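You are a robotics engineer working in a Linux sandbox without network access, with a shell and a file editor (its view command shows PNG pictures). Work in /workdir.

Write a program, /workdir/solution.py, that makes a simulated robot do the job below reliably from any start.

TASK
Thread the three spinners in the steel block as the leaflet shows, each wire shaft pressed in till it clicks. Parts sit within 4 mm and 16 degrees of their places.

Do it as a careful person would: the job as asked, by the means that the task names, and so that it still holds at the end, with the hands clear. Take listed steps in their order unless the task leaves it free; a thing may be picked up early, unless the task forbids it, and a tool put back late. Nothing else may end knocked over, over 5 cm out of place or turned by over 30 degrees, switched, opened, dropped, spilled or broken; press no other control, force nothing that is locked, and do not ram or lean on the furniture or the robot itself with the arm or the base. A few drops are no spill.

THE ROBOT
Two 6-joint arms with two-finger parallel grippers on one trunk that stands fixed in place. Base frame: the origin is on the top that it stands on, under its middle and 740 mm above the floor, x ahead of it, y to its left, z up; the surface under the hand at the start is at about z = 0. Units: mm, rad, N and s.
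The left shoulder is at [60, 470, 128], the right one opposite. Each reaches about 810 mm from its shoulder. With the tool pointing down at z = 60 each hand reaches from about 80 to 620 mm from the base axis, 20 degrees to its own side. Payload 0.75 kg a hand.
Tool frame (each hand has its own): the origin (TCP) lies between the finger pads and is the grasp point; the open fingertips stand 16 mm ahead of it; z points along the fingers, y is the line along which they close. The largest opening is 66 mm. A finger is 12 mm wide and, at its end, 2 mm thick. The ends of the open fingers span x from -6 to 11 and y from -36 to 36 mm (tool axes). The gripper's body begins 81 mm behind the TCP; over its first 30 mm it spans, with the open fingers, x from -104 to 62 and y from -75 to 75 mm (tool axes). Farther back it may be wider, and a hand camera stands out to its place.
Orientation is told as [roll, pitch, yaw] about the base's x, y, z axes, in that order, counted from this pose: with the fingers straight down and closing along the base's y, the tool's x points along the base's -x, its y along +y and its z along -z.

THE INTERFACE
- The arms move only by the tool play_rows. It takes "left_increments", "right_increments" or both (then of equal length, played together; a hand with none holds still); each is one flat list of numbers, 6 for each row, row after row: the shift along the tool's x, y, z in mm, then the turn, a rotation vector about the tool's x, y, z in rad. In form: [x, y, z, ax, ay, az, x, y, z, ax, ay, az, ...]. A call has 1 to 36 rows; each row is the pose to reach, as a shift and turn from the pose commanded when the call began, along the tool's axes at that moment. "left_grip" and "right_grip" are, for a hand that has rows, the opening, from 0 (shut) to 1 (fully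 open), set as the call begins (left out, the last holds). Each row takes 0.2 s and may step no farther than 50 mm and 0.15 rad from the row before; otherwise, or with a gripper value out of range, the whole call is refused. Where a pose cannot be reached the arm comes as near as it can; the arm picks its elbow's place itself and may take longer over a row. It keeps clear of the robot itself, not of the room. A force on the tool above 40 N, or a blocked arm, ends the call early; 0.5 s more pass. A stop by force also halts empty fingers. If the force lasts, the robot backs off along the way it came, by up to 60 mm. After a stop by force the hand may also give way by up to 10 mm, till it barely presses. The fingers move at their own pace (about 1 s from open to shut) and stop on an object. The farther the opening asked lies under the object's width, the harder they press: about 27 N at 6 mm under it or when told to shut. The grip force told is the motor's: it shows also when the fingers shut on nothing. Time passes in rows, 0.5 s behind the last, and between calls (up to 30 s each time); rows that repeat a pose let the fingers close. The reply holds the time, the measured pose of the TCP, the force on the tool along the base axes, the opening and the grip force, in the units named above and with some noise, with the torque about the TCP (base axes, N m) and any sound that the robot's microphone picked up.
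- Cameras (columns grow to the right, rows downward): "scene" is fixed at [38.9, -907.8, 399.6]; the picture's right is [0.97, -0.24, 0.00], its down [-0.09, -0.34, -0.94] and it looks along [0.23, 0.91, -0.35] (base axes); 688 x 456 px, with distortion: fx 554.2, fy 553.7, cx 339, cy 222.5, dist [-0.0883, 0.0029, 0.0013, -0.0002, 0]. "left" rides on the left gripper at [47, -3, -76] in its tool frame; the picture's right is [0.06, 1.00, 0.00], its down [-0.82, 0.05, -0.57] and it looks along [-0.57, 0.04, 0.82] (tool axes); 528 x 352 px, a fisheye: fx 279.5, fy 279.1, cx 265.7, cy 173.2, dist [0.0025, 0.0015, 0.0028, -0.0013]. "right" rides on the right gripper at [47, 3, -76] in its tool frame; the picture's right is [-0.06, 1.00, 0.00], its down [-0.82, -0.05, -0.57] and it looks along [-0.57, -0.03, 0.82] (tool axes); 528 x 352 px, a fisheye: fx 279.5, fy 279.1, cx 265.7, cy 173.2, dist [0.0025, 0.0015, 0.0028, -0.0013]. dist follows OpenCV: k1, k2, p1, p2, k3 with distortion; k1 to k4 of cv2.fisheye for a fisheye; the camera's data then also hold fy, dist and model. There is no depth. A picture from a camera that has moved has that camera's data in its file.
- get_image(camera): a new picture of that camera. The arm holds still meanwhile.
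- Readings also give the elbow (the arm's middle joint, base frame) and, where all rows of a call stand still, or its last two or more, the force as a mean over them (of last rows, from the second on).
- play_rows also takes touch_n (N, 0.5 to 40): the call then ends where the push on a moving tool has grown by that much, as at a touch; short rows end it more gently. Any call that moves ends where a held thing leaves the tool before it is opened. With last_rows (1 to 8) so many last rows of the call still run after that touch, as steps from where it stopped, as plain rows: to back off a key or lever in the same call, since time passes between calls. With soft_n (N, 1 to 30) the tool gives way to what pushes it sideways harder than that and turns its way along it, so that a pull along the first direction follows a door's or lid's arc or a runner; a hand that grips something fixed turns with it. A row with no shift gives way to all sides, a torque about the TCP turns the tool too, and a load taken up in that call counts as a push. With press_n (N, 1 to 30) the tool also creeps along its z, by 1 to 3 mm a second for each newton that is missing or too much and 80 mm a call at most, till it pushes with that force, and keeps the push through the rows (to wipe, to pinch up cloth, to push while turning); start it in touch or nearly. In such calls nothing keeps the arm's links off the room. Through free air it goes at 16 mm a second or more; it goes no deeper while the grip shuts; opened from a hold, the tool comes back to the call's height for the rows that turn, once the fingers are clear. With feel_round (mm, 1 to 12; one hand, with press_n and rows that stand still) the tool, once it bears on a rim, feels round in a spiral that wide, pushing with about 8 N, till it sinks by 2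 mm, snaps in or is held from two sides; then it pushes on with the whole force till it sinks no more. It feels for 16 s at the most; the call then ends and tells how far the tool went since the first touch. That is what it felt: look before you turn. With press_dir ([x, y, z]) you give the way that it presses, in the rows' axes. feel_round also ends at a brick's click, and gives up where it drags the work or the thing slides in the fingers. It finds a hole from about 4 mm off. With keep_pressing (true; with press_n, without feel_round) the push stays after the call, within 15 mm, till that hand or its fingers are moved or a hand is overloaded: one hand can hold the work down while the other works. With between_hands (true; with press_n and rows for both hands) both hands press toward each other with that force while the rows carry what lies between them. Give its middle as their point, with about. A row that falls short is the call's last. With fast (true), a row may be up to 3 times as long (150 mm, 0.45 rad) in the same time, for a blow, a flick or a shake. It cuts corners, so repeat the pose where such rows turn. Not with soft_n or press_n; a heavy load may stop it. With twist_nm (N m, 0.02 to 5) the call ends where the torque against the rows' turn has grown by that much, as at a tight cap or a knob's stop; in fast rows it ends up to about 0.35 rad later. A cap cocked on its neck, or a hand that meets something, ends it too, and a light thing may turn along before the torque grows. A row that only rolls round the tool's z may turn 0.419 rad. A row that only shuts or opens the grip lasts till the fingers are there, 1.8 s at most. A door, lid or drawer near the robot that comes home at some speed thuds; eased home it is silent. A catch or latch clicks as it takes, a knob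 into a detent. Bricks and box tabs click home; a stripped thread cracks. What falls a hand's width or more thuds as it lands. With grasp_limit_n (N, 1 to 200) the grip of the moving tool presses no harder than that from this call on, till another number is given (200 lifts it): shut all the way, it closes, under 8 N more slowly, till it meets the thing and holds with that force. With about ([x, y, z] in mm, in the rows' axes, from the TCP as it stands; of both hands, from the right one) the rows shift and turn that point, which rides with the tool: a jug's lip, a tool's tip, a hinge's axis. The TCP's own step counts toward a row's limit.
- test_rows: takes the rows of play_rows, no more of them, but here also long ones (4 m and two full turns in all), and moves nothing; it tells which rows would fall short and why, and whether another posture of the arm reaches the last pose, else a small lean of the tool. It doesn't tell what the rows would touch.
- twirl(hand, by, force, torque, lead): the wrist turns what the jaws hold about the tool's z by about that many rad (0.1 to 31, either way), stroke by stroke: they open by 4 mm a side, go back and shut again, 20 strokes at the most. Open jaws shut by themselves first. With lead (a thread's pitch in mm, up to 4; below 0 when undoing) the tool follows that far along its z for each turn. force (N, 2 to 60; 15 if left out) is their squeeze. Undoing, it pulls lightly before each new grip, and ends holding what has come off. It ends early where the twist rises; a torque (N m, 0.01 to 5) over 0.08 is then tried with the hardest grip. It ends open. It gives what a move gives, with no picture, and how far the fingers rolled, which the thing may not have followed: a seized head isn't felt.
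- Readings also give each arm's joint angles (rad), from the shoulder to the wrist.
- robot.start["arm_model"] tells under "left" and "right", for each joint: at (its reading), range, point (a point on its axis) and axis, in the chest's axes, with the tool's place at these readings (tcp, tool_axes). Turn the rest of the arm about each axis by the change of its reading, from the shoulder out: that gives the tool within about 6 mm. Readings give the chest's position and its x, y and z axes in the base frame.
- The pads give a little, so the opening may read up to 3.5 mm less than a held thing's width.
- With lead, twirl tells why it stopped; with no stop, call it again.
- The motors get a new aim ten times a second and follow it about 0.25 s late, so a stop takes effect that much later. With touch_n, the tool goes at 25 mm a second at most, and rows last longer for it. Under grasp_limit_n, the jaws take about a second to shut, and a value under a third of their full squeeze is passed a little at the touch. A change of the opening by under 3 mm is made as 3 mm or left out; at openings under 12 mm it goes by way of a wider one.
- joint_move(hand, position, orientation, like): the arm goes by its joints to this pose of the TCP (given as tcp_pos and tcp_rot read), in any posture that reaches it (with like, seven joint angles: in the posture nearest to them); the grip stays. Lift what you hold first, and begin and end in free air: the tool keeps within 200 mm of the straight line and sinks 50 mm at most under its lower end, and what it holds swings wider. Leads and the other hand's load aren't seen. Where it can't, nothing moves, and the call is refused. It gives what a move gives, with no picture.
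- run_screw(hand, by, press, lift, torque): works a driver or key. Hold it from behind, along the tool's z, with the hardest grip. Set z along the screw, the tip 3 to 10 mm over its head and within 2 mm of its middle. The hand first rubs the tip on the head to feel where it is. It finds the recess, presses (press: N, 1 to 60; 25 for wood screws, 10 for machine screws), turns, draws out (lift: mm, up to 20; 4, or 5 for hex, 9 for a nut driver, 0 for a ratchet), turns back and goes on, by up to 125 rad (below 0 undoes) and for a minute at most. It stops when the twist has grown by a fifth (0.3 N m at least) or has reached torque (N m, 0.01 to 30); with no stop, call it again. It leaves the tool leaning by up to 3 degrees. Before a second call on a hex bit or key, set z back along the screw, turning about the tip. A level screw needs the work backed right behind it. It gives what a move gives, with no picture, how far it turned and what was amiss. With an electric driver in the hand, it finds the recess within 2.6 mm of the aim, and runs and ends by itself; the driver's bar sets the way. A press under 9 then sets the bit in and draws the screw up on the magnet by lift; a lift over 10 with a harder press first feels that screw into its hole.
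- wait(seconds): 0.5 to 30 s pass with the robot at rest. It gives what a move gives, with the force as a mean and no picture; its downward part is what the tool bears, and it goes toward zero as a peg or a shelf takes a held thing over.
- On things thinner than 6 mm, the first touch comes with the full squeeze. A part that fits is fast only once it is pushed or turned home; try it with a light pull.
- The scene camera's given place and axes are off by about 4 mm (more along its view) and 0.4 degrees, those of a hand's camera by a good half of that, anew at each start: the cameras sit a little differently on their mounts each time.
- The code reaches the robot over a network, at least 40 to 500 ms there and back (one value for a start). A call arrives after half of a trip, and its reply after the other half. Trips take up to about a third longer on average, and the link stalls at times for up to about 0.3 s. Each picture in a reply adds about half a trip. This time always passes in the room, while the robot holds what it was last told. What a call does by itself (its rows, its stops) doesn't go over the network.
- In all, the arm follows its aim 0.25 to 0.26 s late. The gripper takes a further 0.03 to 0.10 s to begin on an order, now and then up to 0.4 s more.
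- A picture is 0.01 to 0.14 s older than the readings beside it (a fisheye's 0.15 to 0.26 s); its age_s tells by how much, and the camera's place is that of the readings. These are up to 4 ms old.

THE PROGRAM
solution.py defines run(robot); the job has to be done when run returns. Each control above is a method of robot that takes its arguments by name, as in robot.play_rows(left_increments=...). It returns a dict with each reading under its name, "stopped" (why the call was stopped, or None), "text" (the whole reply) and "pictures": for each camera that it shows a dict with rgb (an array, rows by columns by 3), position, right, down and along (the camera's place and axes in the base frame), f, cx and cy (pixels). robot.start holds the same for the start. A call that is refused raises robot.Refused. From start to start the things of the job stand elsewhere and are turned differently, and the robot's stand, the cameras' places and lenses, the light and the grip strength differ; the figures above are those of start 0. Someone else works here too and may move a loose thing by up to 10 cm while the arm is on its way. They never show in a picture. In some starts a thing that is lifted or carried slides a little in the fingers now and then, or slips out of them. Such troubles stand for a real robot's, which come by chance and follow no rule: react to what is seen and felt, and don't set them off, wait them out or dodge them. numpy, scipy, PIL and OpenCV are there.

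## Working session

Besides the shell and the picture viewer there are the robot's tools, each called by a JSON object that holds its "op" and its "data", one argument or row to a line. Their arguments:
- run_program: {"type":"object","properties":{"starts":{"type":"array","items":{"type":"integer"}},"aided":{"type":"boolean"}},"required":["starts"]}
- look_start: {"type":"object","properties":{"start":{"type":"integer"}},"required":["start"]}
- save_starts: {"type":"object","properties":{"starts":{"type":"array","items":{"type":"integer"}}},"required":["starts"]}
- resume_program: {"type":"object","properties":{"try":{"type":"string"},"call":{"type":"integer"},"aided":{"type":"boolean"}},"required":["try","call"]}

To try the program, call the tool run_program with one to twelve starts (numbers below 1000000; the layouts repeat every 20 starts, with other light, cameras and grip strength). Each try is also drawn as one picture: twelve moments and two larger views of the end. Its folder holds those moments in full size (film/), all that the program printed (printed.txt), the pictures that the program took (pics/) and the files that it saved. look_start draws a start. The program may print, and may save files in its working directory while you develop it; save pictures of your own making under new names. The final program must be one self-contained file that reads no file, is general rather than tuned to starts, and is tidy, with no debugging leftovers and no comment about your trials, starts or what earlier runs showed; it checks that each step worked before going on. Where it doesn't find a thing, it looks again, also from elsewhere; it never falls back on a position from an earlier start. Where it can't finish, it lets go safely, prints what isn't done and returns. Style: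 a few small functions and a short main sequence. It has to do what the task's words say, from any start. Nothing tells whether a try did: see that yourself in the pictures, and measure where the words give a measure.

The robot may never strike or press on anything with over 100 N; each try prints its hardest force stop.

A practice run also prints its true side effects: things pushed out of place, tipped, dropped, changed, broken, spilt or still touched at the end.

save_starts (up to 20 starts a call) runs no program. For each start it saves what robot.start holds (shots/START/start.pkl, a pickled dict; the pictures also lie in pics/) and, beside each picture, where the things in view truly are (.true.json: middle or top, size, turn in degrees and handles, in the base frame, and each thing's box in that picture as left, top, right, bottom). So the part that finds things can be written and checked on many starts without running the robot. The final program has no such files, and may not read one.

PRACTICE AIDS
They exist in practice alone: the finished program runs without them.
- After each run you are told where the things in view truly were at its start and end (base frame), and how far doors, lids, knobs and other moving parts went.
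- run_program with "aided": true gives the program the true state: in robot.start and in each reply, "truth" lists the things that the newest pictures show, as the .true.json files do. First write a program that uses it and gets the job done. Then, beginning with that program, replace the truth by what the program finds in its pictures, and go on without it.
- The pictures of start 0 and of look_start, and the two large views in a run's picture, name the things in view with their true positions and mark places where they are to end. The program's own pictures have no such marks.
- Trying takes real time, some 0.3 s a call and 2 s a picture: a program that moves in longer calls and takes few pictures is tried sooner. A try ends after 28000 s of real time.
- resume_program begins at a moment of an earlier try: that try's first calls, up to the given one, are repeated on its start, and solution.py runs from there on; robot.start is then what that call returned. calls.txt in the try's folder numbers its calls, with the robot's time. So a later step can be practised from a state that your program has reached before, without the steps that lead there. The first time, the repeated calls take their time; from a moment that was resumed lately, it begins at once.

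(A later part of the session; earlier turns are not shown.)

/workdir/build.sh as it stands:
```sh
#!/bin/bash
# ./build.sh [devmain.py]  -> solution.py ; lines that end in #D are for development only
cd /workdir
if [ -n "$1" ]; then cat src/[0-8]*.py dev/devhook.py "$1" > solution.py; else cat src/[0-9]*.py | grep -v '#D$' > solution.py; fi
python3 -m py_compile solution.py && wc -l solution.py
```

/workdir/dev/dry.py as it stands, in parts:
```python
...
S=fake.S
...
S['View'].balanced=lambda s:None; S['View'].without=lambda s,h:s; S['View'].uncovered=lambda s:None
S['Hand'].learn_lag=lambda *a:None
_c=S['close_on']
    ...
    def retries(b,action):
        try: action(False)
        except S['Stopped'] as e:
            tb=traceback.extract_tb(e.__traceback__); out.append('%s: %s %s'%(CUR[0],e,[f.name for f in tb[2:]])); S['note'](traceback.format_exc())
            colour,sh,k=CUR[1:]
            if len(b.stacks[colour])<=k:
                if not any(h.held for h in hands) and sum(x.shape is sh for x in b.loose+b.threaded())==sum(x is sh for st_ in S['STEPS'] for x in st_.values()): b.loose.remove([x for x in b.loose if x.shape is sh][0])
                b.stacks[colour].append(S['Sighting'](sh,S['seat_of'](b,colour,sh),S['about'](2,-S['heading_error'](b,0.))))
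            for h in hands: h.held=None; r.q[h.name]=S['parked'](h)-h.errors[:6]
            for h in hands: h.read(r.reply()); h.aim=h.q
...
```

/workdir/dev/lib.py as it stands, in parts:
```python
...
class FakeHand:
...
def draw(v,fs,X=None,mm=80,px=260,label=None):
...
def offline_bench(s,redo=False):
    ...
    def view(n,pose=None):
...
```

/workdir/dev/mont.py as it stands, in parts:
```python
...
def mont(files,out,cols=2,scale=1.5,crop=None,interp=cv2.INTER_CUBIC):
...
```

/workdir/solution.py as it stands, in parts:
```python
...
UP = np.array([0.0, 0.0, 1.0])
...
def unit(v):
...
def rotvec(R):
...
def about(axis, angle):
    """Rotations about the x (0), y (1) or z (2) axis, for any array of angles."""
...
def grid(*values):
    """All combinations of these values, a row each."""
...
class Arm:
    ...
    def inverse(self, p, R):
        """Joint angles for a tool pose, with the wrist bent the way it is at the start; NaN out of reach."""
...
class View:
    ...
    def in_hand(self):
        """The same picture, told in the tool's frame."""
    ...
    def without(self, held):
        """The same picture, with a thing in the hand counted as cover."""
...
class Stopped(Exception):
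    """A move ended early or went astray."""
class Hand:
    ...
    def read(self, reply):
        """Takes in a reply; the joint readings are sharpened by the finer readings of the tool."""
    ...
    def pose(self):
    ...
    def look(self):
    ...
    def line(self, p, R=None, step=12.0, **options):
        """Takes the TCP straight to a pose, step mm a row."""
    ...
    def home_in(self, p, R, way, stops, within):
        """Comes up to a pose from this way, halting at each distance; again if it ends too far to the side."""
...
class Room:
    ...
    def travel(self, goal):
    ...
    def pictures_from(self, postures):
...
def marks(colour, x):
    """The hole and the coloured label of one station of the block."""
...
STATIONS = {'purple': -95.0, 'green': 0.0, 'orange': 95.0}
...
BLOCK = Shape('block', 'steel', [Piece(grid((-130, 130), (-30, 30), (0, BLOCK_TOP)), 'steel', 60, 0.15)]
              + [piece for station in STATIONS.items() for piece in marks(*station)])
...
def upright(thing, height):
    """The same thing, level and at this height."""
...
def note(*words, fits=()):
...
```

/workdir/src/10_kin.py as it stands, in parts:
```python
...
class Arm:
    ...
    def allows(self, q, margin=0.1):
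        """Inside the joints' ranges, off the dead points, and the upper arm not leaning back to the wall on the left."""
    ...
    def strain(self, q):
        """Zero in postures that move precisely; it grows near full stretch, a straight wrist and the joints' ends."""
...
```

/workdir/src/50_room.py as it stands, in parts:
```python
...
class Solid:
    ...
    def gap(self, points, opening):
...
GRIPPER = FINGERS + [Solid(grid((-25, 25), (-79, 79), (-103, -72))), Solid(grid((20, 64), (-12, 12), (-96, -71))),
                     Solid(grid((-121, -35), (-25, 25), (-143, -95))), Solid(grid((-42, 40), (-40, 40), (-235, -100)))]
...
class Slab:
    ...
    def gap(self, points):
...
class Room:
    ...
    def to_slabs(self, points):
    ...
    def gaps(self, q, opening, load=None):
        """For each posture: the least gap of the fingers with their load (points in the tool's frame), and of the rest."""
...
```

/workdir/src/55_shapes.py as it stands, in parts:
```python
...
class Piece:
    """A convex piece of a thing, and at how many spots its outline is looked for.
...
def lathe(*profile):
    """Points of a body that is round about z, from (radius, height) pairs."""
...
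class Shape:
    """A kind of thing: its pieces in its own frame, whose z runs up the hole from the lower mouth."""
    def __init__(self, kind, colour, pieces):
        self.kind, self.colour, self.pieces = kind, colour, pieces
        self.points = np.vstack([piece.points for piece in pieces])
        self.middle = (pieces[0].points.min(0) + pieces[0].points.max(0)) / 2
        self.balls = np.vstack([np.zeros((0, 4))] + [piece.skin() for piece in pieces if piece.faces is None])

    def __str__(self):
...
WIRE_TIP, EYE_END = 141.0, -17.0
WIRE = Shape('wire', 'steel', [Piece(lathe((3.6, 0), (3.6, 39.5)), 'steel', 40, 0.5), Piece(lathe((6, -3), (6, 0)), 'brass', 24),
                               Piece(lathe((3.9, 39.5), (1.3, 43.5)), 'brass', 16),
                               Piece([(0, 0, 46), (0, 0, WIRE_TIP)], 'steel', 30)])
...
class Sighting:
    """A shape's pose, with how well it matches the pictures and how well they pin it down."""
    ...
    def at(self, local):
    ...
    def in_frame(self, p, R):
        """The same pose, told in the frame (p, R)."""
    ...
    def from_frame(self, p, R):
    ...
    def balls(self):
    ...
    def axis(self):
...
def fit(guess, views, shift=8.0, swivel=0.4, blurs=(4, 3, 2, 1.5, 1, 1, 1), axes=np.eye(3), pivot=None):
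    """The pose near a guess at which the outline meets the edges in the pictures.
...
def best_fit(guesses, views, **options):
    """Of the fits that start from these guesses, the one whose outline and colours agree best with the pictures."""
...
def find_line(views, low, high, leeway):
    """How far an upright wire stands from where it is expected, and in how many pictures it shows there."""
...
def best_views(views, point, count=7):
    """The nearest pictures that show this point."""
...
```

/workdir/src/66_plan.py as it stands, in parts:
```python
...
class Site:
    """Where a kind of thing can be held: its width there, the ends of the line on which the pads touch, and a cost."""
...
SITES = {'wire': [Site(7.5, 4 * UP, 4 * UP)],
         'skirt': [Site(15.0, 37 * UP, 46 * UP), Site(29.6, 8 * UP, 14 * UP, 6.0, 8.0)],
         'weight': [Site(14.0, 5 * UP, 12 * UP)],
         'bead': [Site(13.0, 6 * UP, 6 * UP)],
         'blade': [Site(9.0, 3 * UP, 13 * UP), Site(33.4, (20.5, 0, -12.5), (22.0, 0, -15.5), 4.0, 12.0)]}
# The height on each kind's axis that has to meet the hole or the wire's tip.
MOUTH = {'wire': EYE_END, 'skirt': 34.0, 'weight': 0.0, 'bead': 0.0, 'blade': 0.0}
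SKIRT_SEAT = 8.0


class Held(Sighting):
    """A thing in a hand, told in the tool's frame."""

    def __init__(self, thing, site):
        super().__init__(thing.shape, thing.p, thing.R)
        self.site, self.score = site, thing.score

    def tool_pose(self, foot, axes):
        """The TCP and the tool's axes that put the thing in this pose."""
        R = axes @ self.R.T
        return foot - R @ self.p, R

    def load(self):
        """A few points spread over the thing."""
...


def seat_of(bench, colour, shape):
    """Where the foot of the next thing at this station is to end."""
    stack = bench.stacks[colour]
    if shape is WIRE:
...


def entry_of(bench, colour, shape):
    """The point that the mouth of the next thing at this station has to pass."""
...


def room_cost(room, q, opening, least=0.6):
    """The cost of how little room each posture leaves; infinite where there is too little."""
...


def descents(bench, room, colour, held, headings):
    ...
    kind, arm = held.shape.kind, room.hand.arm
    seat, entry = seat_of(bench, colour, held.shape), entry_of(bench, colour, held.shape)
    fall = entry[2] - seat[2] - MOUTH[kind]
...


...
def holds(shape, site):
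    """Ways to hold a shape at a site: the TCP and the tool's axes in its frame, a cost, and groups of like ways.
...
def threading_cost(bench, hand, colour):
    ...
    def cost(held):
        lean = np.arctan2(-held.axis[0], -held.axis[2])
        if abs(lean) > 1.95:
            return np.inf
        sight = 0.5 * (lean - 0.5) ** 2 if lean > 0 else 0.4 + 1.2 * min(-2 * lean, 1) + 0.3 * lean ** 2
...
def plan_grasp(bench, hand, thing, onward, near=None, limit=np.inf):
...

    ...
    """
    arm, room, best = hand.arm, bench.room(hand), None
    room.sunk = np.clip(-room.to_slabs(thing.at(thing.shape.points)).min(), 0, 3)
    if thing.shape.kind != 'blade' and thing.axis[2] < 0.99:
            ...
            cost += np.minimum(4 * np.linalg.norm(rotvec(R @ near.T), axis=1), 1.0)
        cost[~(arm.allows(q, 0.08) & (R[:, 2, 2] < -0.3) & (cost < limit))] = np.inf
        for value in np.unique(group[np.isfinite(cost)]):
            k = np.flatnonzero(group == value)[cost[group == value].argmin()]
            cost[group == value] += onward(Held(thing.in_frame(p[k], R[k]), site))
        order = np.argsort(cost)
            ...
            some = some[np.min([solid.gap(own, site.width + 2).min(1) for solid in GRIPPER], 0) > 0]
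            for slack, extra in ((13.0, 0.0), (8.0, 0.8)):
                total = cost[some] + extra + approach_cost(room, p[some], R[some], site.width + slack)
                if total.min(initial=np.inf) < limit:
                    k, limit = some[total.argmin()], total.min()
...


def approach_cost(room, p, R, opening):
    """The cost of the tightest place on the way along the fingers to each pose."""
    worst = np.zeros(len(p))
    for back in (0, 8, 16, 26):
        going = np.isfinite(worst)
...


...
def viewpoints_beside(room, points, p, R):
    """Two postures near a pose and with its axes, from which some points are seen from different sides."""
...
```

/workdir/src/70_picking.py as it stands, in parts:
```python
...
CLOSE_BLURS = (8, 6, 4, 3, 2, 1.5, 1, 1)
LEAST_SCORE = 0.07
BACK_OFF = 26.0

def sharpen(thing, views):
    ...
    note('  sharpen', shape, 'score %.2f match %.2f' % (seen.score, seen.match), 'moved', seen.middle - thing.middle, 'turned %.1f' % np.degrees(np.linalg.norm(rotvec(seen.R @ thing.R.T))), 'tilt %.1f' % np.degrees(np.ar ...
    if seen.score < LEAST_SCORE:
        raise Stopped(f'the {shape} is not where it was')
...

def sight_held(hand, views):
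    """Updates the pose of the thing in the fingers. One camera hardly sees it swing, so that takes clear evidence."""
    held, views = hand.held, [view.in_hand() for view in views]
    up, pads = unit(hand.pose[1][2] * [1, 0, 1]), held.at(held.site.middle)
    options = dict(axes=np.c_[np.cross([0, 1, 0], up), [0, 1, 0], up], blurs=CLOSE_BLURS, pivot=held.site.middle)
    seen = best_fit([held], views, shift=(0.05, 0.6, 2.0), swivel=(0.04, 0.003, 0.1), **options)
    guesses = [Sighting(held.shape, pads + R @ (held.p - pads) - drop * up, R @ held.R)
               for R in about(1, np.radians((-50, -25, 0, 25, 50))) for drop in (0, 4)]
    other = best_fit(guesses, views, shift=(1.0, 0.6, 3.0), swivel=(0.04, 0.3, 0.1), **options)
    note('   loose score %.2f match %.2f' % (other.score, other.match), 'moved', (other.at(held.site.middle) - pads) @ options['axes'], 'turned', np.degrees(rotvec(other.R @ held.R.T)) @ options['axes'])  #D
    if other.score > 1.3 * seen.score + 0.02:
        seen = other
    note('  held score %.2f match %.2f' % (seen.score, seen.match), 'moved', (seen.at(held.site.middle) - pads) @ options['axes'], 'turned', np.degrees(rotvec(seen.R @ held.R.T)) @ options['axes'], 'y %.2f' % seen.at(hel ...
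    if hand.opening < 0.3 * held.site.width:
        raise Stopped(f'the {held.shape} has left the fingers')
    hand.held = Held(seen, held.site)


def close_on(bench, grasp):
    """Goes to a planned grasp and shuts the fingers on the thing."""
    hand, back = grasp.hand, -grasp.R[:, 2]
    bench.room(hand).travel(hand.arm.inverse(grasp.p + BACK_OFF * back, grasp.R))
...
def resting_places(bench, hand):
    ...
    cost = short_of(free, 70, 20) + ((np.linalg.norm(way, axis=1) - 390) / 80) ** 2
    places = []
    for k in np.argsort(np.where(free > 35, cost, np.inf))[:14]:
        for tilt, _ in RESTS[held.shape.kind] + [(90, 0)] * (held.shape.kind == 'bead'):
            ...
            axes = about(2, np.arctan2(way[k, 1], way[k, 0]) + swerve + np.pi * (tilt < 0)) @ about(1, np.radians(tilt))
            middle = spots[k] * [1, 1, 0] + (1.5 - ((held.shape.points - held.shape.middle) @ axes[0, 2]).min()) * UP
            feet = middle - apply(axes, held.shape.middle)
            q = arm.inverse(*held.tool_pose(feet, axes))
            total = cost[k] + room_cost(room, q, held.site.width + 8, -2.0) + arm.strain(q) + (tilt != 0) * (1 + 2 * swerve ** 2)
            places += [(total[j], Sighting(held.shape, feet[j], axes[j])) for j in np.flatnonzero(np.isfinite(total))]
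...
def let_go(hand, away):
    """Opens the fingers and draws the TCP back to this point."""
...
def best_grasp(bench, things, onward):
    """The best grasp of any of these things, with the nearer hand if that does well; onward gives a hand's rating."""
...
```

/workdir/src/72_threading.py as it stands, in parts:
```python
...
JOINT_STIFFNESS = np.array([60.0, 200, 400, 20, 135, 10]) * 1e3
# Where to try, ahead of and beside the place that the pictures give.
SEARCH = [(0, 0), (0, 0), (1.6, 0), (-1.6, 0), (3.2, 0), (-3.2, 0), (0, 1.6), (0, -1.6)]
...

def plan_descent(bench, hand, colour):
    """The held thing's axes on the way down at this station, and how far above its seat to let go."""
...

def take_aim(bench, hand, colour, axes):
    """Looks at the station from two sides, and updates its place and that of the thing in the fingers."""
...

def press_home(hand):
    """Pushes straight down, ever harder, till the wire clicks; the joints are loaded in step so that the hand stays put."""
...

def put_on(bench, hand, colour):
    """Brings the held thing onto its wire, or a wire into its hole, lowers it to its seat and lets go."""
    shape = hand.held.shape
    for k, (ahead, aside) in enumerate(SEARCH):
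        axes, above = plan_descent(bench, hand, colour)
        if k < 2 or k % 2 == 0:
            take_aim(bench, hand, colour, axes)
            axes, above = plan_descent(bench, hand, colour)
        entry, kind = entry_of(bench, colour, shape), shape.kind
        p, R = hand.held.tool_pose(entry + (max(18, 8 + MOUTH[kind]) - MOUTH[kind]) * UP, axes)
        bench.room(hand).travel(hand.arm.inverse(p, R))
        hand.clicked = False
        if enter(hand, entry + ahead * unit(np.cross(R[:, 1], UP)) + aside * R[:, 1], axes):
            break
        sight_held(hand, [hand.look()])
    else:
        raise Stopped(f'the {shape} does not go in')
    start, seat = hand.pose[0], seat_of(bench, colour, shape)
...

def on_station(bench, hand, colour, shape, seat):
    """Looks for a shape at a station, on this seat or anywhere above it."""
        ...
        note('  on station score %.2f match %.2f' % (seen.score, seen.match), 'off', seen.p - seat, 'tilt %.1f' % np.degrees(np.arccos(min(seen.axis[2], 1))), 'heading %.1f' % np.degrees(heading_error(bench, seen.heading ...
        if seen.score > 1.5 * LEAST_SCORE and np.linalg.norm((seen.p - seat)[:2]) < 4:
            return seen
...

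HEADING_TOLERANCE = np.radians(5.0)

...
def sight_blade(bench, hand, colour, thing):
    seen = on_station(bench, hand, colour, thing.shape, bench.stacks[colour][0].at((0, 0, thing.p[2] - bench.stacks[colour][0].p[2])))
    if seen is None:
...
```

View /workdir/pics/show.png

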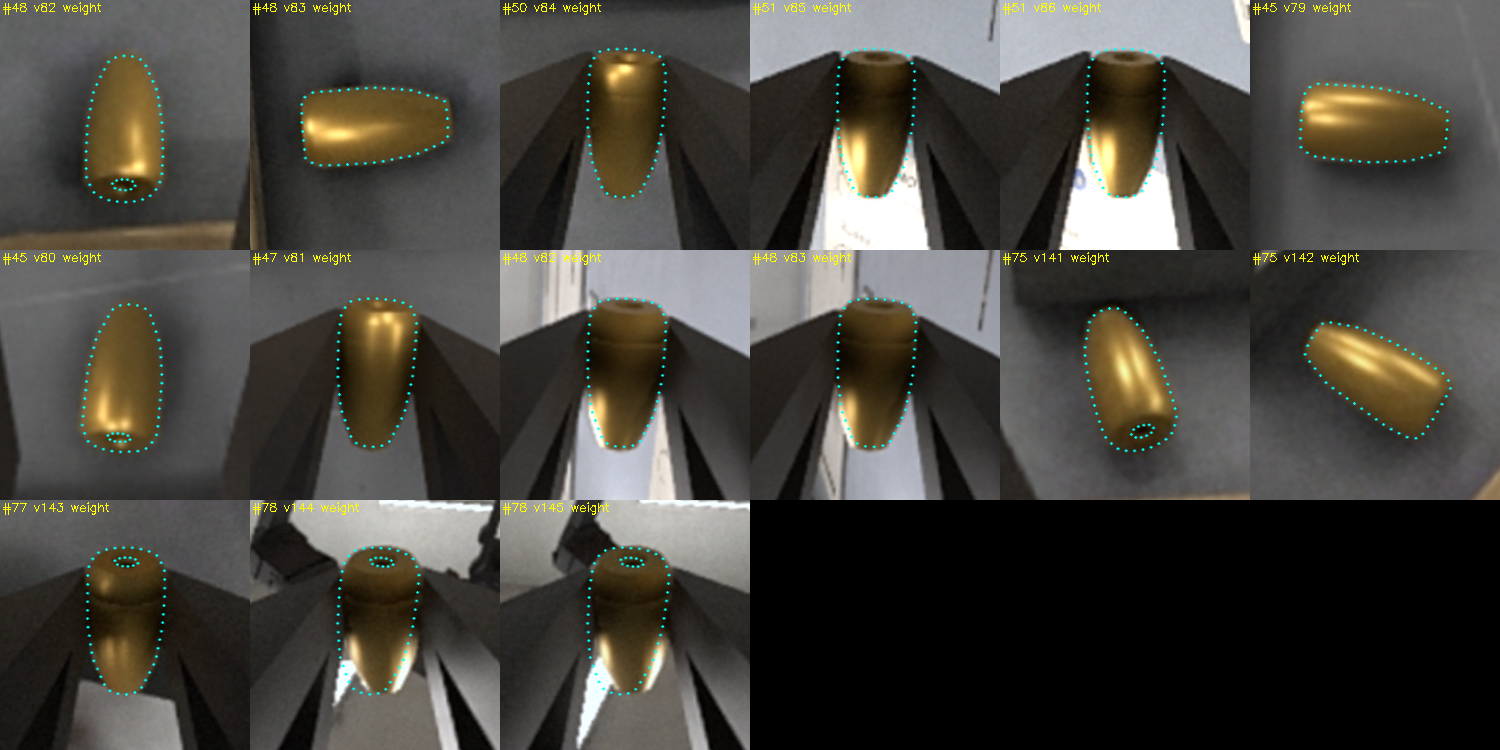

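```bash
cd /workdir && python3 - <<'E'
p='src/66_plan.py'; s=open(p).read()
s=s.replace("""         'blade': [Site(9.0, 3 * UP, 13 * UP), Site(33.4, (20.5, 0, -12.5), (22.0, 0, -15.5), 4.0, 12.0)]}""",
"""         'blade': [Site(8.0, 2 * UP, 11 * UP), Site(32.1, (18.7, 0, -15.7), (19.8, 0, -18.5), 4.0, 12.0)]}""")
s=s.replace("""SKIRT_SEAT = 8.0
""","""# How far above a threaded thing's foot the next one comes to rest.
HEIGHT = {'wire': 4.0, 'skirt': 48.0, 'weight': 26.0, 'bead': 12.0, 'blade': 12.0}
""")
a=s.index("def seat_of("); b=s.index("def room_cost(")
s=s[:a]+'''def seat_of(bench, colour, below=None):
    """Where the foot of the next thing at this station is to end, or of the one with so many things below it."""
    stack, hole = bench.stacks[colour][:below], bench.hole(colour)
    return np.r_[(stack[0].p if stack else hole)[:2], hole[2] + 3 + sum(HEIGHT[thing.shape.kind] for thing in stack)]


def entry_of(bench, colour):
    """The point that the mouth of the next thing at this station has to pass."""
    stack, hole = bench.stacks[colour], bench.hole(colour)
    return np.r_[stack[0].p[:2], hole[2] + 3 + WIRE_TIP] if stack else hole


'''+s[b:]
s=s.replace("seat, entry = seat_of(bench, colour, held.shape), entry_of(bench, colour, held.shape)","seat, entry = seat_of(bench, colour), entry_of(bench, colour)")
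s=s.replace('''        super().__init__(thing.shape, thing.p, thing.R)
        self.site, self.score = site, thing.score
''','''        super().__init__(thing.shape, thing.p, thing.R)
        self.site, self.anchor = site, anchor or self
''').replace('''    """A thing in a hand, told in the tool's frame."""

    def __init__(self, thing, site):''','''    """A thing in a hand, told in the tool's frame; its anchor is where it was when last known to have moved."""

    def __init__(self, thing, site, anchor=None):''')
s=s.replace("""        if abs(lean) > 1.95:
""","""        if abs(lean) > 1.95 or (held.shape.kind == 'blade' and held.site.cost):
""")
s=s.replace('''    arm, room, best = hand.arm, bench.room(hand), None
    room.sunk = np.clip(''','''    arm, room, others, best = hand.arm, bench.room(hand), bench.room(hand, but=thing), None
    room.sunk = others.sunk = np.clip(''')
s=s.replace('''            for slack, extra in ((13.0, 0.0), (8.0, 0.8)):
                total = cost[some] + extra + approach_cost(room, p[some], R[some], site.width + slack)
''','''            shut = room_cost(others, q[some], site.width, 0.3)
            for slack, extra in ((13.0, 0.0), (8.0, 0.8)):
                total = cost[some] + extra + approach_cost(room, p[some], R[some], site.width + slack, shut.copy())
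''')
s=s.replace('''def approach_cost(room, p, R, opening):
    """The cost of the tightest place on the way along the fingers to each pose."""
    worst = np.zeros(len(p))
''','''def approach_cost(room, p, R, opening, worst):
    """The cost of the tightest place on the way along the fingers to each pose, or the worst cost so far."""
''')
open(p,'w').write(s)

p='src/55_shapes.py'; s=open(p).read()
s=s.replace('''        self.middle = (pieces[0].points.min(0) + pieces[0].points.max(0)) / 2
''','''        self.middle = (pieces[0].points.min(0) + pieces[0].points.max(0)) / 2
        self.least_score = 0.025 if colour == 'silver' else 0.07
''')
open(p,'w').write(s)

p='src/70_picking.py'; s=open(p).read()
s=s.replace("LEAST_SCORE = 0.07\n","").replace("if seen.score < LEAST_SCORE:","if seen.score < shape.least_score:")
a=s.index("def sight_held("); b=s.index("def close_on(")
s=s[:a]+'''def sight_held(hand, views):
    """Updates the pose of the thing in the fingers. One camera hardly sees it swing, so that takes clear evidence."""
    held, site, views = hand.held.anchor, hand.held.site, [view.in_hand() for view in views]
    if hand.opening < 0.3 * site.width:
        raise Stopped(f'the {held.shape} has left the fingers')
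    up, pads = unit(hand.pose[1][2] * [1, 0, 1]), held.at(site.middle)
    options = dict(axes=np.c_[np.cross([0, 1, 0], up), [0, 1, 0], up], pivot=site.middle)
    seen = best_fit([held], views, shift=(0.35, 0.4, 1.2), swivel=(0.03, 0.003, 0.1), blurs=CLOSE_BLURS[2:], **options)
    guesses = [Sighting(held.shape, pads + R @ (held.p - pads) - drop * up, R @ held.R)
               for R in about(1, np.radians((-50, -25, 0, 25, 50))) for drop in (0, 4)]
    other = best_fit(guesses, views, shift=(1.0, 0.6, 3.0), swivel=(0.04, 0.3, 0.1), blurs=CLOSE_BLURS, **options)
    note('   loose score %.2f match %.2f' % (other.score, other.match), 'moved', (other.at(site.middle) - pads) @ options['axes'], 'turned', np.degrees(rotvec(other.R @ held.R.T)) @ options['axes'], 'TAKEN' * int(other.score > 1.3 * seen.score + 0.04))  #D
    if other.score > 1.3 * seen.score + 0.04:
        seen = other  #D
        hand.held = Held(other, site)
    else:
        hand.held = Held(seen, site, held)
    note('  held score %.2f match %.2f' % (seen.score, seen.match), 'moved', (seen.at(site.middle) - pads) @ options['axes'], 'turned', np.degrees(rotvec(seen.R @ held.R.T)) @ options['axes'], 'y %.2f' % seen.at(site.middle)[1], 'lean %.0f' % np.degrees(np.arctan2(-seen.axis[0], -seen.axis[2])), 'op', hand.opening, fits=[(seen, views)])  #D


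'''+s[b:]
s=s.replace('''            middle = spots[k] * [1, 1, 0] + (1.5 - ((held.shape.points - held.shape.middle) @ axes[0, 2]).min()) * UP
''','''            lowest = min(((points - held.shape.middle) @ axes[0, 2]).min() for points in (held.shape.points, tips))
            middle = spots[k] * [1, 1, 0] + (1.5 - lowest) * UP
''')
s=s.replace('''    places = []
    for k in np.argsort(np.where(free > 35''','''    places, tips = [], (grid((-3, 7.5), 0, 14) - held.p) @ held.R
    for k in np.argsort(np.where(free > 35''')
s=s.replace("+ (tilt != 0) * (1 + 2 * swerve ** 2)","+ (tilt != 0) * (1 + 2 * swerve ** 2)")
open(p,'w').write(s)

p='src/72_threading.py'; s=open(p).read()
a=s.index("# Where to try,"); b=s.index("def plan_descent(")
s=s[:a]+'''# Where to try, ahead of and beside the place that the pictures give; each round begins with new pictures.
SEARCH = [[(0, 0), (-1.4, 0), (1.4, 0)], [(0, 0), (-2.7, 0), (2.7, 0)], [(0.7, 1.5), (-0.7, -1.5), (-4, 0), (4, 0)],
          [(0, 0), (-1.4, 1.3), (1.4, -1.3), (-2.7, -1), (2.7, 1)]]


'''+s[b:]
a=s.index("def take_aim("); b=s.index("def press_home(")
s=s[:a]+'''def find_hole(bench, colour, views):
    guess = Sighting(Shape('hole', colour, marks(colour, STATIONS[colour])), bench.block.p, bench.block.R)
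    seen = fit(guess, views, (3.0, 3.0, 0.7), (1e-3, 1e-3, 0.02), CLOSE_BLURS)
    note('  target match %.2f' % seen.match, 'moved', seen.middle - guess.middle, 'spread', seen.spread[:3], fits=[(seen, views)])  #D
    if seen.match < 0.2 or seen.spread[:2].max() > 1.0:
        raise Stopped(f'the {colour} hole is not where it was')
    bench.block = upright(Sighting(BLOCK, seen.p, seen.R), seen.p[2])


def find_tip(bench, colour, views, bare):
    shift, count = find_line(views, bare[0], bare[-1], 2.2 if len(bench.stacks[colour]) == 1 else 1.5)
    note('  target match %.2f' % (count / 10), 'moved', shift, fits=[(Sighting(Shape('tip', colour, [Piece(bare[[0, -1]], 'steel', 30)]), shift, np.eye(3)), views)])  #D
    if not count:
        raise Stopped(f'the {colour} wire is not where it was')
    for thing in bench.stacks[colour]:
        thing.p = thing.p + shift


def take_aim(bench, hand, colour, axes):
    """Looks at the station from two sides, and updates its place and that of the thing in the fingers."""
    room, shape, entry = bench.room(hand), hand.held.shape, entry_of(bench, colour)
    p, R = hand.held.tool_pose(entry + (12 - min(MOUTH[shape.kind], 0)) * UP, axes)
    bare = min(entry[2] - seat_of(bench, colour)[2] - 2, 50)
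    points = entry + (lathe((4.8, 0))[::6] if shape is WIRE else np.linspace(-bare * UP, 0, 6))
    views = room.pictures_from(viewpoints_beside(room, points, p, R))
    sight_held(hand, views)
    views = [view.without(hand.held) for view in views]
    if shape is WIRE:
        find_hole(bench, colour, views)
    else:
        find_tip(bench, colour, views, points)


def is_caught(hand):
    """Feels whether the held thing is kept from moving sideways, as by a wire that runs through it."""
    (p, R), ends = hand.pose, []
    for side in (5, -5):
        hand.line(p + side * R[:, 1], R, step=2.5, learn=False, hold=2)
        ends.append((hand.pose[0] - p) @ R[:, 1])
    hand.line(p + np.mean(ends) * R[:, 1], R, step=2.5, learn=False, hold=2)
    note('   apart', np.r_[ends[0] - ends[1], np.mean(ends)], hand.pose[0] - p)  #D
    return ends[0] - ends[1] < 4.6


def enter(hand, mouth, axes):
    """Lowers the mouth of the held thing through this point; tells whether it went in, and rises again if not."""
    p, R = hand.held.tool_pose(mouth - MOUTH[hand.held.shape.kind] * UP, axes)
    hand.home_in(p + 2.5 * UP, R, UP, (8, 3.5, 0), 0.7)
    note('  hover', hand.pose[0] - p)  #D
    for depth in (2, 5.5, 9.5):
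        hand.line(p - depth * UP, R, step=1.6, learn=False)
        note('   depth', depth, hand.pose[0] - p + depth * UP)  #D
        if hand.pose[0][2] > p[2] - depth + 4:
            break
    else:
        if hand.held.shape is WIRE or is_caught(hand):
            return True
    hand.line(p + 14 * UP, R, step=4, learn=False)
    return False


def search(bench, hand, colour):
    """Gets the held thing started on its wire, or a wire in its hole; tells how far above its seat to let go."""
    mouth = MOUTH[hand.held.shape.kind]
    for tries in SEARCH:
        take_aim(bench, hand, colour, plan_descent(bench, hand, colour)[0])
        (axes, above), anchor = plan_descent(bench, hand, colour), hand.held.anchor
        p, R = hand.held.tool_pose(entry_of(bench, colour) + (max(18, 8 + mouth) - mouth) * UP, axes)
        bench.room(hand).travel(hand.arm.inverse(p, R))
        for ahead, aside in tries:
            if enter(hand, entry_of(bench, colour) + ahead * unit(np.cross(R[:, 1], UP)) + aside * R[:, 1], axes):
                return above
            sight_held(hand, [hand.look()])
            if hand.held.anchor is not anchor:
                break
        hand.line(p + 6 * UP, R, step=7)
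    raise Stopped(f'the {hand.held.shape} does not go in')


'''+s[b:]
a=s.index("def put_on("); b=s.index("def on_station(")
s=s[:a]+'''def put_on(bench, hand, colour):
    """Brings the held thing onto its wire, or a wire into its hole, lowers it to its seat and lets go."""
    shape, hand.clicked = hand.held.shape, False
    above = search(bench, hand, colour)
    start, R = hand.pose
    p = start + (seat_of(bench, colour)[2] + above - hand.held.from_frame(start, R).p[2]) * UP
    try:
        hand.line(p + 3 * UP if start[2] > p[2] + 6 else start, R, step=7, learn=False)
        hand.line(p, R, step=2, learn=False)
        note('  seated', hand.pose[0] - p, hand.opening)  #D
        if shape is WIRE:
            press_home(hand)
    finally:
        let_go(hand, hand.pose[0] - BACK_OFF * R[:, 2] if shape is WIRE else start + 28 * UP)


'''+s[b:]
s=s.replace("entry_of(bench, colour, shape)","entry_of(bench, colour)").replace("1.5 * LEAST_SCORE","1.5 * shape.least_score")
s=s.replace("bench.stacks[colour][0].at((0, 0, thing.p[2] - bench.stacks[colour][0].p[2]))","seat_of(bench, colour, bench.stacks[colour].index(thing))")
s=s.replace("HEADING_TOLERANCE = np.radians(5.0)","HEADING_TOLERANCE = np.radians(6.0)")
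open(p,'w').write(s)
p='src/80_job.py'; s=open(p).read()
s=s.replace("seat_of(bench, colour, shape)","seat_of(bench, colour)")
open(p,'w').write(s)
E
grep -n "seat_of\|entry_of\|LEAST\|target_of" src/*.py | cut -c1-150; ls -l --time-style=full-iso runs/031_start*/{solution.py,D.pkl,calls.txt} | awk '{print $7,$9}'; wc -l runs/031_start*/calls.txt; for r in runs/031_start*; do ls $r/pics | wc -l; done; cat dev/fake.py
```

```text
src/66_plan.py:42:def seat_of(bench, colour, below=None):
src/66_plan.py:48:def entry_of(bench, colour):
src/66_plan.py:66:    seat, entry = seat_of(bench, colour), entry_of(bench, colour)
src/72_threading.py:40:    room, shape, entry = bench.room(hand), hand.held.shape, entry_of(bench, colour)
src/72_threading.py:42:    bare = min(entry[2] - seat_of(bench, colour)[2] - 2, 50)
src/72_threading.py:87:        p, R = hand.held.tool_pose(entry_of(bench, colour) + (max(18, 8 + mouth) - mouth) * UP, axes)
src/72_threading.py:90:            if enter(hand, entry_of(bench, colour) + ahead * unit(np.cross(R[:, 1], UP)) + aside * R[:, 1], axes):
src/72_threading.py:118:    p = start + (seat_of(bench, colour)[2] + above - hand.held.from_frame(start, R).p[2]) * UP
src/72_threading.py:132:    top = seat[2] if shape is WIRE else entry_of(bench, colour)[2] - MOUTH[shape.kind]
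src/72_threading.py:195:    seen = on_station(bench, hand, colour, thing.shape, seat_of(bench, colour, bench.stacks[colour].index(thing)))
src/80_job.py:64:    seat = seat_of(bench, colour)
03:18:46.756183090 runs/031_start0/D.pkl
00:00:00.000000000 runs/031_start0/calls.txt
02:35:14.507227148 runs/031_start0/solution.py
02:59:53.036141654 runs/031_start1/D.pkl
00:00:00.000000000 runs/031_start1/calls.txt
02:35:15.692423027 runs/031_start1/solution.py
03:08:55.356161475 runs/031_start3/D.pkl
00:00:00.000000000 runs/031_start3/calls.txt
02:35:15.662497899 runs/031_start3/solution.py
03:14:48.244174373 runs/031_start9/D.pkl
00:00:00.000000000 runs/031_start9/calls.txt
02:35:15.149720170 runs/031_start9/solution.py
  1335 runs/031_start0/calls.txt
   771 runs/031_start1/calls.txt
  1111 runs/031_start3/calls.txt
  1364 runs/031_start9/calls.txt
  4581 total
742
336
624
842
"""kinematic dry run: python3 fake.py [run call]"""
import sys,pickle,numpy as np,os
from scipy.spatial.transform import Rotation
S={}; exec(compile(open('/workdir/solution.py').read(),'solution.py','exec'),S)
turn=S['turn']; forward=lambda q,s:S['Arm'](s).forward(q); inverse=lambda p,R,s,b:S['Arm'](s).inverse(p,R)
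class Robot:
    Refused=ValueError
    def __init__(s,q=None,t=0):
        s.q=q or {'left':np.array([0.906,0.295,1.204,0.003,1.651,0.902]),'right':np.array([1.047,0.216,1.319,-0.002,1.618,1.045])}; s.op={'left':66,'right':66}; s.t=t; s.calls=0; s.pics=0
        s.start=s.reply(); s.start['pictures']={n:s.pic(n) for n in s.q}
    def side(s,n): return 1 if n=='right' else -1
    def reply(s):
        r={'t':s.t,'stopped':None,'text':'','pictures':{}}; s.calls+=1
        for n,q in s.q.items():
            p,R=forward(q,s.side(n))[:2]; r.update({n+'_tcp_pos':p,n+'_tcp_rot':Rotation.from_matrix(R@S['TOOL_DOWN']).as_euler('xyz'),n+'_joint angles':np.insert(q,2,0),n+'_opening':s.op[n],n+'_force':[0,0,0],n+'_moment':[0,0,0],n+'_gripper_force':0})
        return r
    def pic(s,n):
        p,R=forward(s.q[n],s.side(n))[:2]; C=R@turn([-0.48,-0.48,1.5])
        return dict(rgb=np.zeros((352,528,3),np.uint8),position=p+R@[47,0,-76],right=C[:,0],down=C[:,1],along=C[:,2],f=279.5,fy=279.1,cx=265.7,cy=173.2,dist=[0.0025,0.0015,0.0028,-0.0013])
    def get_image(s,camera): s.pics+=1; return {'pictures':{camera:s.pic(camera)}}
    def wait(s,seconds): s.t+=seconds; return s.reply()
    def joint_move(s,hand,position,orientation,like): s.q[hand]=np.delete(like,2); return s.reply()
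    def play_rows(s,**k):
        for n in s.q:
            if n+'_increments' in k:
                p,R=forward(s.q[n],s.side(n))[:2]; rows=np.reshape(k[n+'_increments'],(-1,6)); s.t+=0.5+0.2*len(rows); assert len(rows)<=36
                for r in rows:
                    c=[inverse(p+R@r[:3],R@turn(r[3:]),s.side(n),b) for b in (1,-1)]; c=[s.q[n]+S['wrap'](x-s.q[n]) for x in c]; s.q[n]=min(c,key=lambda x:abs(x-s.q[n]).sum())
                    assert np.isfinite(s.q[n]).all()
                if n+'_grip' in k: s.op[n]=66*k[n+'_grip']
        return s.reply()
if __name__=='__main__':
    os.chdir('/tmp'); q=None; t=0
    if len(sys.argv)>1:
        t=float(sys.argv[2]); D=pickle.load(open(f'/workdir/runs/{sys.argv[1]}/D.pkl','rb')); q={n:[l for l in D['log'] if l['side']==sd and l['t']<=t+0.05][-1]['aim'] for n,sd in (('left',-1),('right',1))}
    r=Robot(q,t); S['run'](r); print('calls',r.calls,'pics',r.pics,'t',r.t)
```

```bash
cd /workdir && export OPENBLAS_NUM_THREADS=1
python3 - <<'E'
p='dev/dry.py'; s=open(p).read()
s=s.replace("S['Hand'].learn_lag=lambda *a:None","S['Hand'].learn_lag=lambda *a:None; S['find_line']=lambda *a:(np.zeros(3),2); S['is_caught']=lambda h:True").replace("S['seat_of'](b,colour,sh)","S['seat_of'](b,colour)")
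open(p,'w').write(s)
E
./build.sh dev/m9.py; rm -f dev/bench*.pkl; cd dev; (timeout 560 python3 dry.py 0 2 4 6 10 > /tmp/a.txt 2>&1 &) ; timeout 560 python3 dry.py 5 7 8 11 9 > /tmp/b.txt 2>&1; sleep 5; cat /tmp/a.txt /tmp/b.txt | cut -c1-200
```

```text
2035 solution.py
0 72s calls 550 pics 151 t 1313
2 67s calls 550 pics 151 t 1301
4 80s calls 556 pics 151 t 1338
6
   69s calls 499 pics 134 t 1165
   purple skirt@purple: out of reach ['fetch', 'pick_up', 'line']
   silver blade@purple: no way to grasp the silver blade ['fetch']
5 62s calls 572 pics 154 t 1363
7 63s calls 574 pics 153 t 1353
8
   71s calls 535 pics 146 t 1255
   purple skirt@purple: out of reach ['fetch', 'pick_up', 'line']
11 64s calls 541 pics 145 t 1292
9 76s calls 572 pics 154 t 1367
```

```bash
cd /workdir/dev; sleep 30; cat /tmp/a.txt | tail -3 | cut -c1-200; grep -B12 -A1 "Traceback" /tmp/dry0/log.txt | grep -e "=====" -e plan -e shift -e "lay" -e sharpen | cut -c1-170;  grep -B12 -A1 "Traceback" /tmp/dry5/log.txt | grep -e "=====" -e plan -e shift -e "lay" -e sharpen | cut -c1-170; grep -h -e " shift" -e "plan None" /tmp/dry0/log.txt /tmp/dry5/log.txt | cut -c1-150
```

```text
10
   64s calls 548 pics 145 t 1288
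   gold blade@orange: no way to grasp the gold blade ['fetch']
  175 ===== purple purple skirt cpu 273 calls 2209
  175  plan left purple skirt at [ 313.4  305.3   19.2] tilt 0 cost 0.3 w15 op28 lean 40 slant 40 pad [ 2.5  8.0]
  182   sharpen purple skirt score 0.50 match 0.50 moved [ 0.0  0.0  0.0] turned 0.0 tilt 0.4 low 21.3 #396
  182   replanned left purple skirt at [ 313.4  305.3   19.2] tilt 0 cost 0.3 w15 op28 lean 40 slant 40 pad [ 2.5  8.0]
  924 ===== align orange {}
  933   sharpen gold blade score 0.50 match 0.50 moved [ 0.0  0.0  0.0] turned 0.0 tilt 0.0 low 80.9 #467
  933   replanned right gold blade at [157.3  -4.6 115.0] tilt 0 cost 1.0 w8 op21 lean 10 slant 10 pad [  2.5  10.5]
  966 ===== purple silver blade cpu 323 calls 2623
  966  plan None
  930 ===== align green {}
  939   sharpen gold blade score 0.50 match 0.50 moved [ 0.0  0.0  0.0] turned 0.0 tilt 0.0 low 80.9 #581
  939   replanned left gold blade at [ 396.1   42.1  115.0] tilt 0 cost 1.3 w8 op21 lean 10 slant 10 pad [  2.5  10.5]
  972 ===== orange gold blade cpu 396 calls 3260
  972  plan None
  299 ===== purple purple skirt cpu 172 calls 1619
  299  plan left purple skirt at [ 204.9  334.4   13.7] tilt 0 cost 0.3 w15 op28 lean 40 slant 40 pad [ 2.5  8.0]
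  306   sharpen purple skirt score 0.50 match 0.50 moved [ 0.0  0.0  0.0] turned 0.0 tilt 0.2 low 16.0 #288
  306   replanned left purple skirt at [ 204.9  334.4   13.7] tilt 0 cost 0.3 w15 op28 lean 40 slant 40 pad [ 2.5  8.0]
  192  shift left green skirt at [ 231.3  455.7   17.2] tilt 103 cost 0.3 w15 op28 lean -100 slant 3 pad [  2.5  10.5]
  966  plan None
  173  shift left purple skirt at [ 315.5  441.8   17.6] tilt 103 cost 0.3 w15 op28 lean -100 slant 3 pad [  2.5  10.5]
  830  shift right gold blade at [ 477.0 -180.0    3.4] tilt 64 cost 4.9 w8 op21 lean 80 slant 16 pad [ 10.0  14.5]
  972  plan None
  972  plan None
  972  shift right silver blade at [ 487.0 -216.1   14.0] tilt 117 cost 1.0 w8 op21 lean -140 slant 24 pad [  0.0  10.5]
  315  shift left orange skirt at [ 262.8  455.9   17.7] tilt 104 cost 0.3 w15 op28 lean -100 slant 4 pad [  2.5  10.5]
  300  shift left orange skirt at [ 342.3  456.9   18.4] tilt 104 cost 0.3 w15 op28 lean -100 slant 4 pad [  2.5  10.5]
  944  plan None
  944  shift right gold blade at [ 385.7 -193.6   14.9] tilt 45 cost 6.5 w32 op45 lean -50 slant 5 pad [-0.0 12.5]
  176  shift left orange skirt at [ 420.4  407.1   20.7] tilt 105 cost 0.1 w15 op28 lean 110 slant 5 pad [  2.5  10.5]
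  287  shift left purple skirt at [ 165.8  131.1   17.9] tilt 104 cost 0.3 w15 op28 lean -100 slant 4 pad [  2.5  10.5]
 1011  shift right silver blade at [ 341.8 -340.8   14.7] tilt 49 cost 6.0 w8 op21 lean -50 slant 14 pad [-3.0 14.5]
```

```bash
cd /workdir && export OPENBLAS_NUM_THREADS=1 && python3 - <<'E'
p='src/66_plan.py'; s=open(p).read()
s=s.replace('''        cost[~(arm.allows(q, 0.08) & (R[:, 2, 2] < -0.3) & (cost < limit))] = np.inf
''','''        cost[~(arm.allows(q, 0.08) & (R[:, 2, 2] < -0.3) & (cost < limit))] = np.inf
        for lift in (25, 50, 75):
            cost[~arm.allows(arm.inverse(p + lift * UP, R), 0.03)] = np.inf
''')
open(p,'w').write(s)
E
cd dev; cat > t47.py <<'E'
from lib import *
ims=[]
for s in (6,10):
    b,D=offline_bench(s)
    for t in b.loose:
        if t.shape.kind=='blade':
            g=best_grasp(b,[t],lambda h:lambda held:0.0)
            print(s,t.shape,t.p,'tilt %.0f'%np.degrees(np.arccos(t.axis[2])),'low %.1f'%t.at(t.shape.points)[:,2].min(),'slab %.1f'%b.room(b.hands[1]).to_slabs(t.at(t.shape.points)).min(),g and (g.hand.name,round(g.cost,1),g.site.width))
            if not g or g.cost>5: ims+=[draw(v,t,t.middle,110,300,'%d %s'%(s,t.shape)) for v in best_views(b.views,t.middle,5)]
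mont(ims,'/workdir/pics/m.png',5,1)
E
python3 t47.py
```

```text
6 gold blade [ 246.88 -145.38   14.79] tilt 49 low 11.8 slab -0.2 ('right', np.float64(1.9), 8.0)
6 gold blade [ 191.73 -323.88   13.99] tilt 49 low 11.0 slab -1.0 ('right', np.float64(1.3), 8.0)
6 silver blade [ 273.78 -248.82   14.92] tilt 49 low 12.0 slab -0.0 None
10 gold blade [ 476.96 -179.98    3.39] tilt 64 low -0.1 slab -0.6 ('right', np.float64(4.9), 8.0)
10 gold blade [ 407.52 -329.79    3.15] tilt 65 low -0.4 slab -0.5 None
10 silver blade [ 487.03 -216.14   14.  ] tilt 117 low 1.5 slab 1.5 ('right', np.float64(1.3), 8.0)
```

View /workdir/pics/m.png

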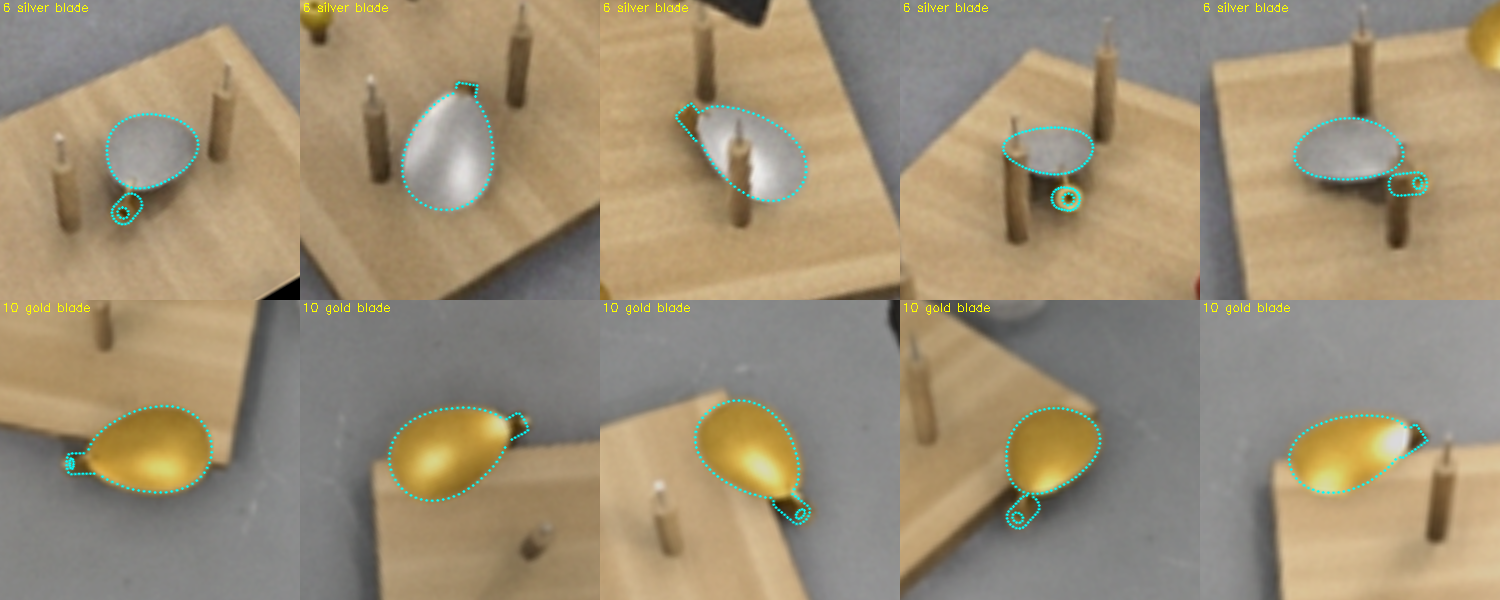

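```bash
cd /workdir/dev; export OPENBLAS_NUM_THREADS=1; cat > t48.py <<'E'
from lib import *
for s,name,x in ((6,'silver',274),(10,'gold',407)):
    b,D=offline_bench(s); t=[t for t in b.loose if t.shape.colour==name and abs(t.p[0]-x)<5][0]
    print(s,'axis',t.axis,'x',t.R[:,0])
    for hand in b.hands[1:]:
        arm,room,others=hand.arm,b.room(hand),b.room(hand,but=t); room.sunk=others.sunk=np.clip(-room.to_slabs(t.at(t.shape.points)).min(),0,3)
        for site in SITES['blade']:
            lp,lR,cost,group=holds(t.shape,site); p,R=t.at(lp),t.R@lR; q=arm.inverse(p,R)
            ok=np.isfinite(cost)&(R[:,2,2]<-0.3); n1=ok.sum(); ok&=arm.allows(q,0.08); n2=ok.sum(); k=np.flatnonzero(ok)
            own=((t.balls[:,:3]-p[k,None])@R[k]); og=np.min([so.gap(own,site.width+2).min(1) for so in GRIPPER],0)
            f0,r0=others.gaps(q[k],site.width); f1,r1=room.gaps(q[k],site.width+8)
            m=np.min([og+0.5,f0+.3,f1,r1-3.4],0); print(' site',site.width,n1,n2)
            for j in np.argsort(-m)[:5]:
                h=t.in_frame(p[k[j]],R[k[j]]); print('   own %.1f shut %.1f open %.1f rest %.1f cost %.1f lean %.0f slant %.0f'%(og[j],f0[j],f1[j],r1[j],cost[k[j]],np.degrees(np.arctan2(-h.axis[0],-h.axis[2])),np.degrees(np.arccos(-R[k[j],2,2]))),h.at(site.middle),'strain %.1f'%arm.strain(q[k[j]]))
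E
python3 t48.py
```

```text
6 axis [-0.54  0.53  0.66] x [ 0.47 -0.46  0.75]
 site 8.0 3280 3262
   own -0.1 shut -1.0 open -0.9 rest 10.8 cost 4.3 lean -70 slant 27 [-5.5  0.  14.5] strain 0.0
   own -0.7 shut -1.4 open -1.3 rest 10.2 cost 4.1 lean -70 slant 27 [-5.5 -0.  12.5] strain 0.0
   own -1.9 shut -1.0 open -1.4 rest 10.8 cost 3.5 lean 70 slant 27 [ 7.5 -0.  14.5] strain 0.0
   own -1.9 shut -1.0 open -1.4 rest 10.2 cost 2.5 lean 70 slant 27 [  7.5   0.   12.5] strain 0.0
   own -2.0 shut -1.1 open -1.4 rest 7.5 cost 3.2 lean 60 slant 20 [ 2.5 -0.  14.5] strain 0.0
 site 32.1 600 600
   own 0.7 shut -3.9 open -3.3 rest 6.2 cost 6.5 lean 40 slant 9 [  7.5   0.   14.5] strain 0.0
   own 0.7 shut -4.5 open -3.7 rest 6.2 cost 5.8 lean 40 slant 9 [  7.5   0.   12.5] strain 0.0
   own 0.7 shut -5.0 open -4.2 rest 6.2 cost 5.8 lean 40 slant 9 [ 7.5 -0.  10.5] strain 0.0
   own 0.7 shut -5.2 open -4.8 rest 6.2 cost 5.8 lean 40 slant 9 [ 7.5 -0.   8. ] strain 0.0
   own 0.7 shut -5.2 open -4.6 rest 6.2 cost 4.5 lean -30 slant 19 [ 2.5 -0.  12.5] strain 0.0
10 axis [-0.84 -0.34  0.43] x [ 0.4   0.15  0.9 ]
 site 8.0 3230 1771
   own 1.6 shut -0.4 open -1.5 rest 4.1 cost 4.5 lean -50 slant 22 [-5.5  0.  14.5] strain 0.0
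   own 1.6 shut -0.4 open -1.5 rest 8.2 cost 4.5 lean 50 slant 22 [10.  -0.  14.5] strain 0.0
   own 2.0 shut 0.3 open -1.9 rest 2.6 cost 3.8 lean -50 slant 17 [-5.5 -0.  14.5] strain 0.0
   own 2.0 shut 0.3 open -1.9 rest 5.9 cost 3.8 lean 50 slant 17 [ 10.    0.   14.5] strain 0.7
   own 1.6 shut -1.6 open -2.2 rest 1.7 cost 3.8 lean -50 slant 17 [-5.5  0.  12.5] strain 0.0
 site 32.1 560 160
   own 0.7 shut -0.2 open -0.2 rest 5.2 cost 7.0 lean -90 slant 25 [-3.   0.  14.5] strain 0.0
   own 0.7 shut -0.4 open -0.4 rest 13.0 cost 7.0 lean -100 slant 35 [-3.   0.  14.5] strain 0.0
   own 0.7 shut -0.5 open -0.5 rest 6.8 cost 7.0 lean -110 slant 45 [-3.   0.  14.5] strain 0.2
   own 0.7 shut -1.5 open -1.5 rest 7.5 cost 6.4 lean -90 slant 25 [-0.  -0.  14.5] strain 0.0
   own 0.7 shut -1.9 open -1.9 rest 5.3 cost 5.9 lean -110 slant 45 [-3.   0.  12.5] strain 0.2
```

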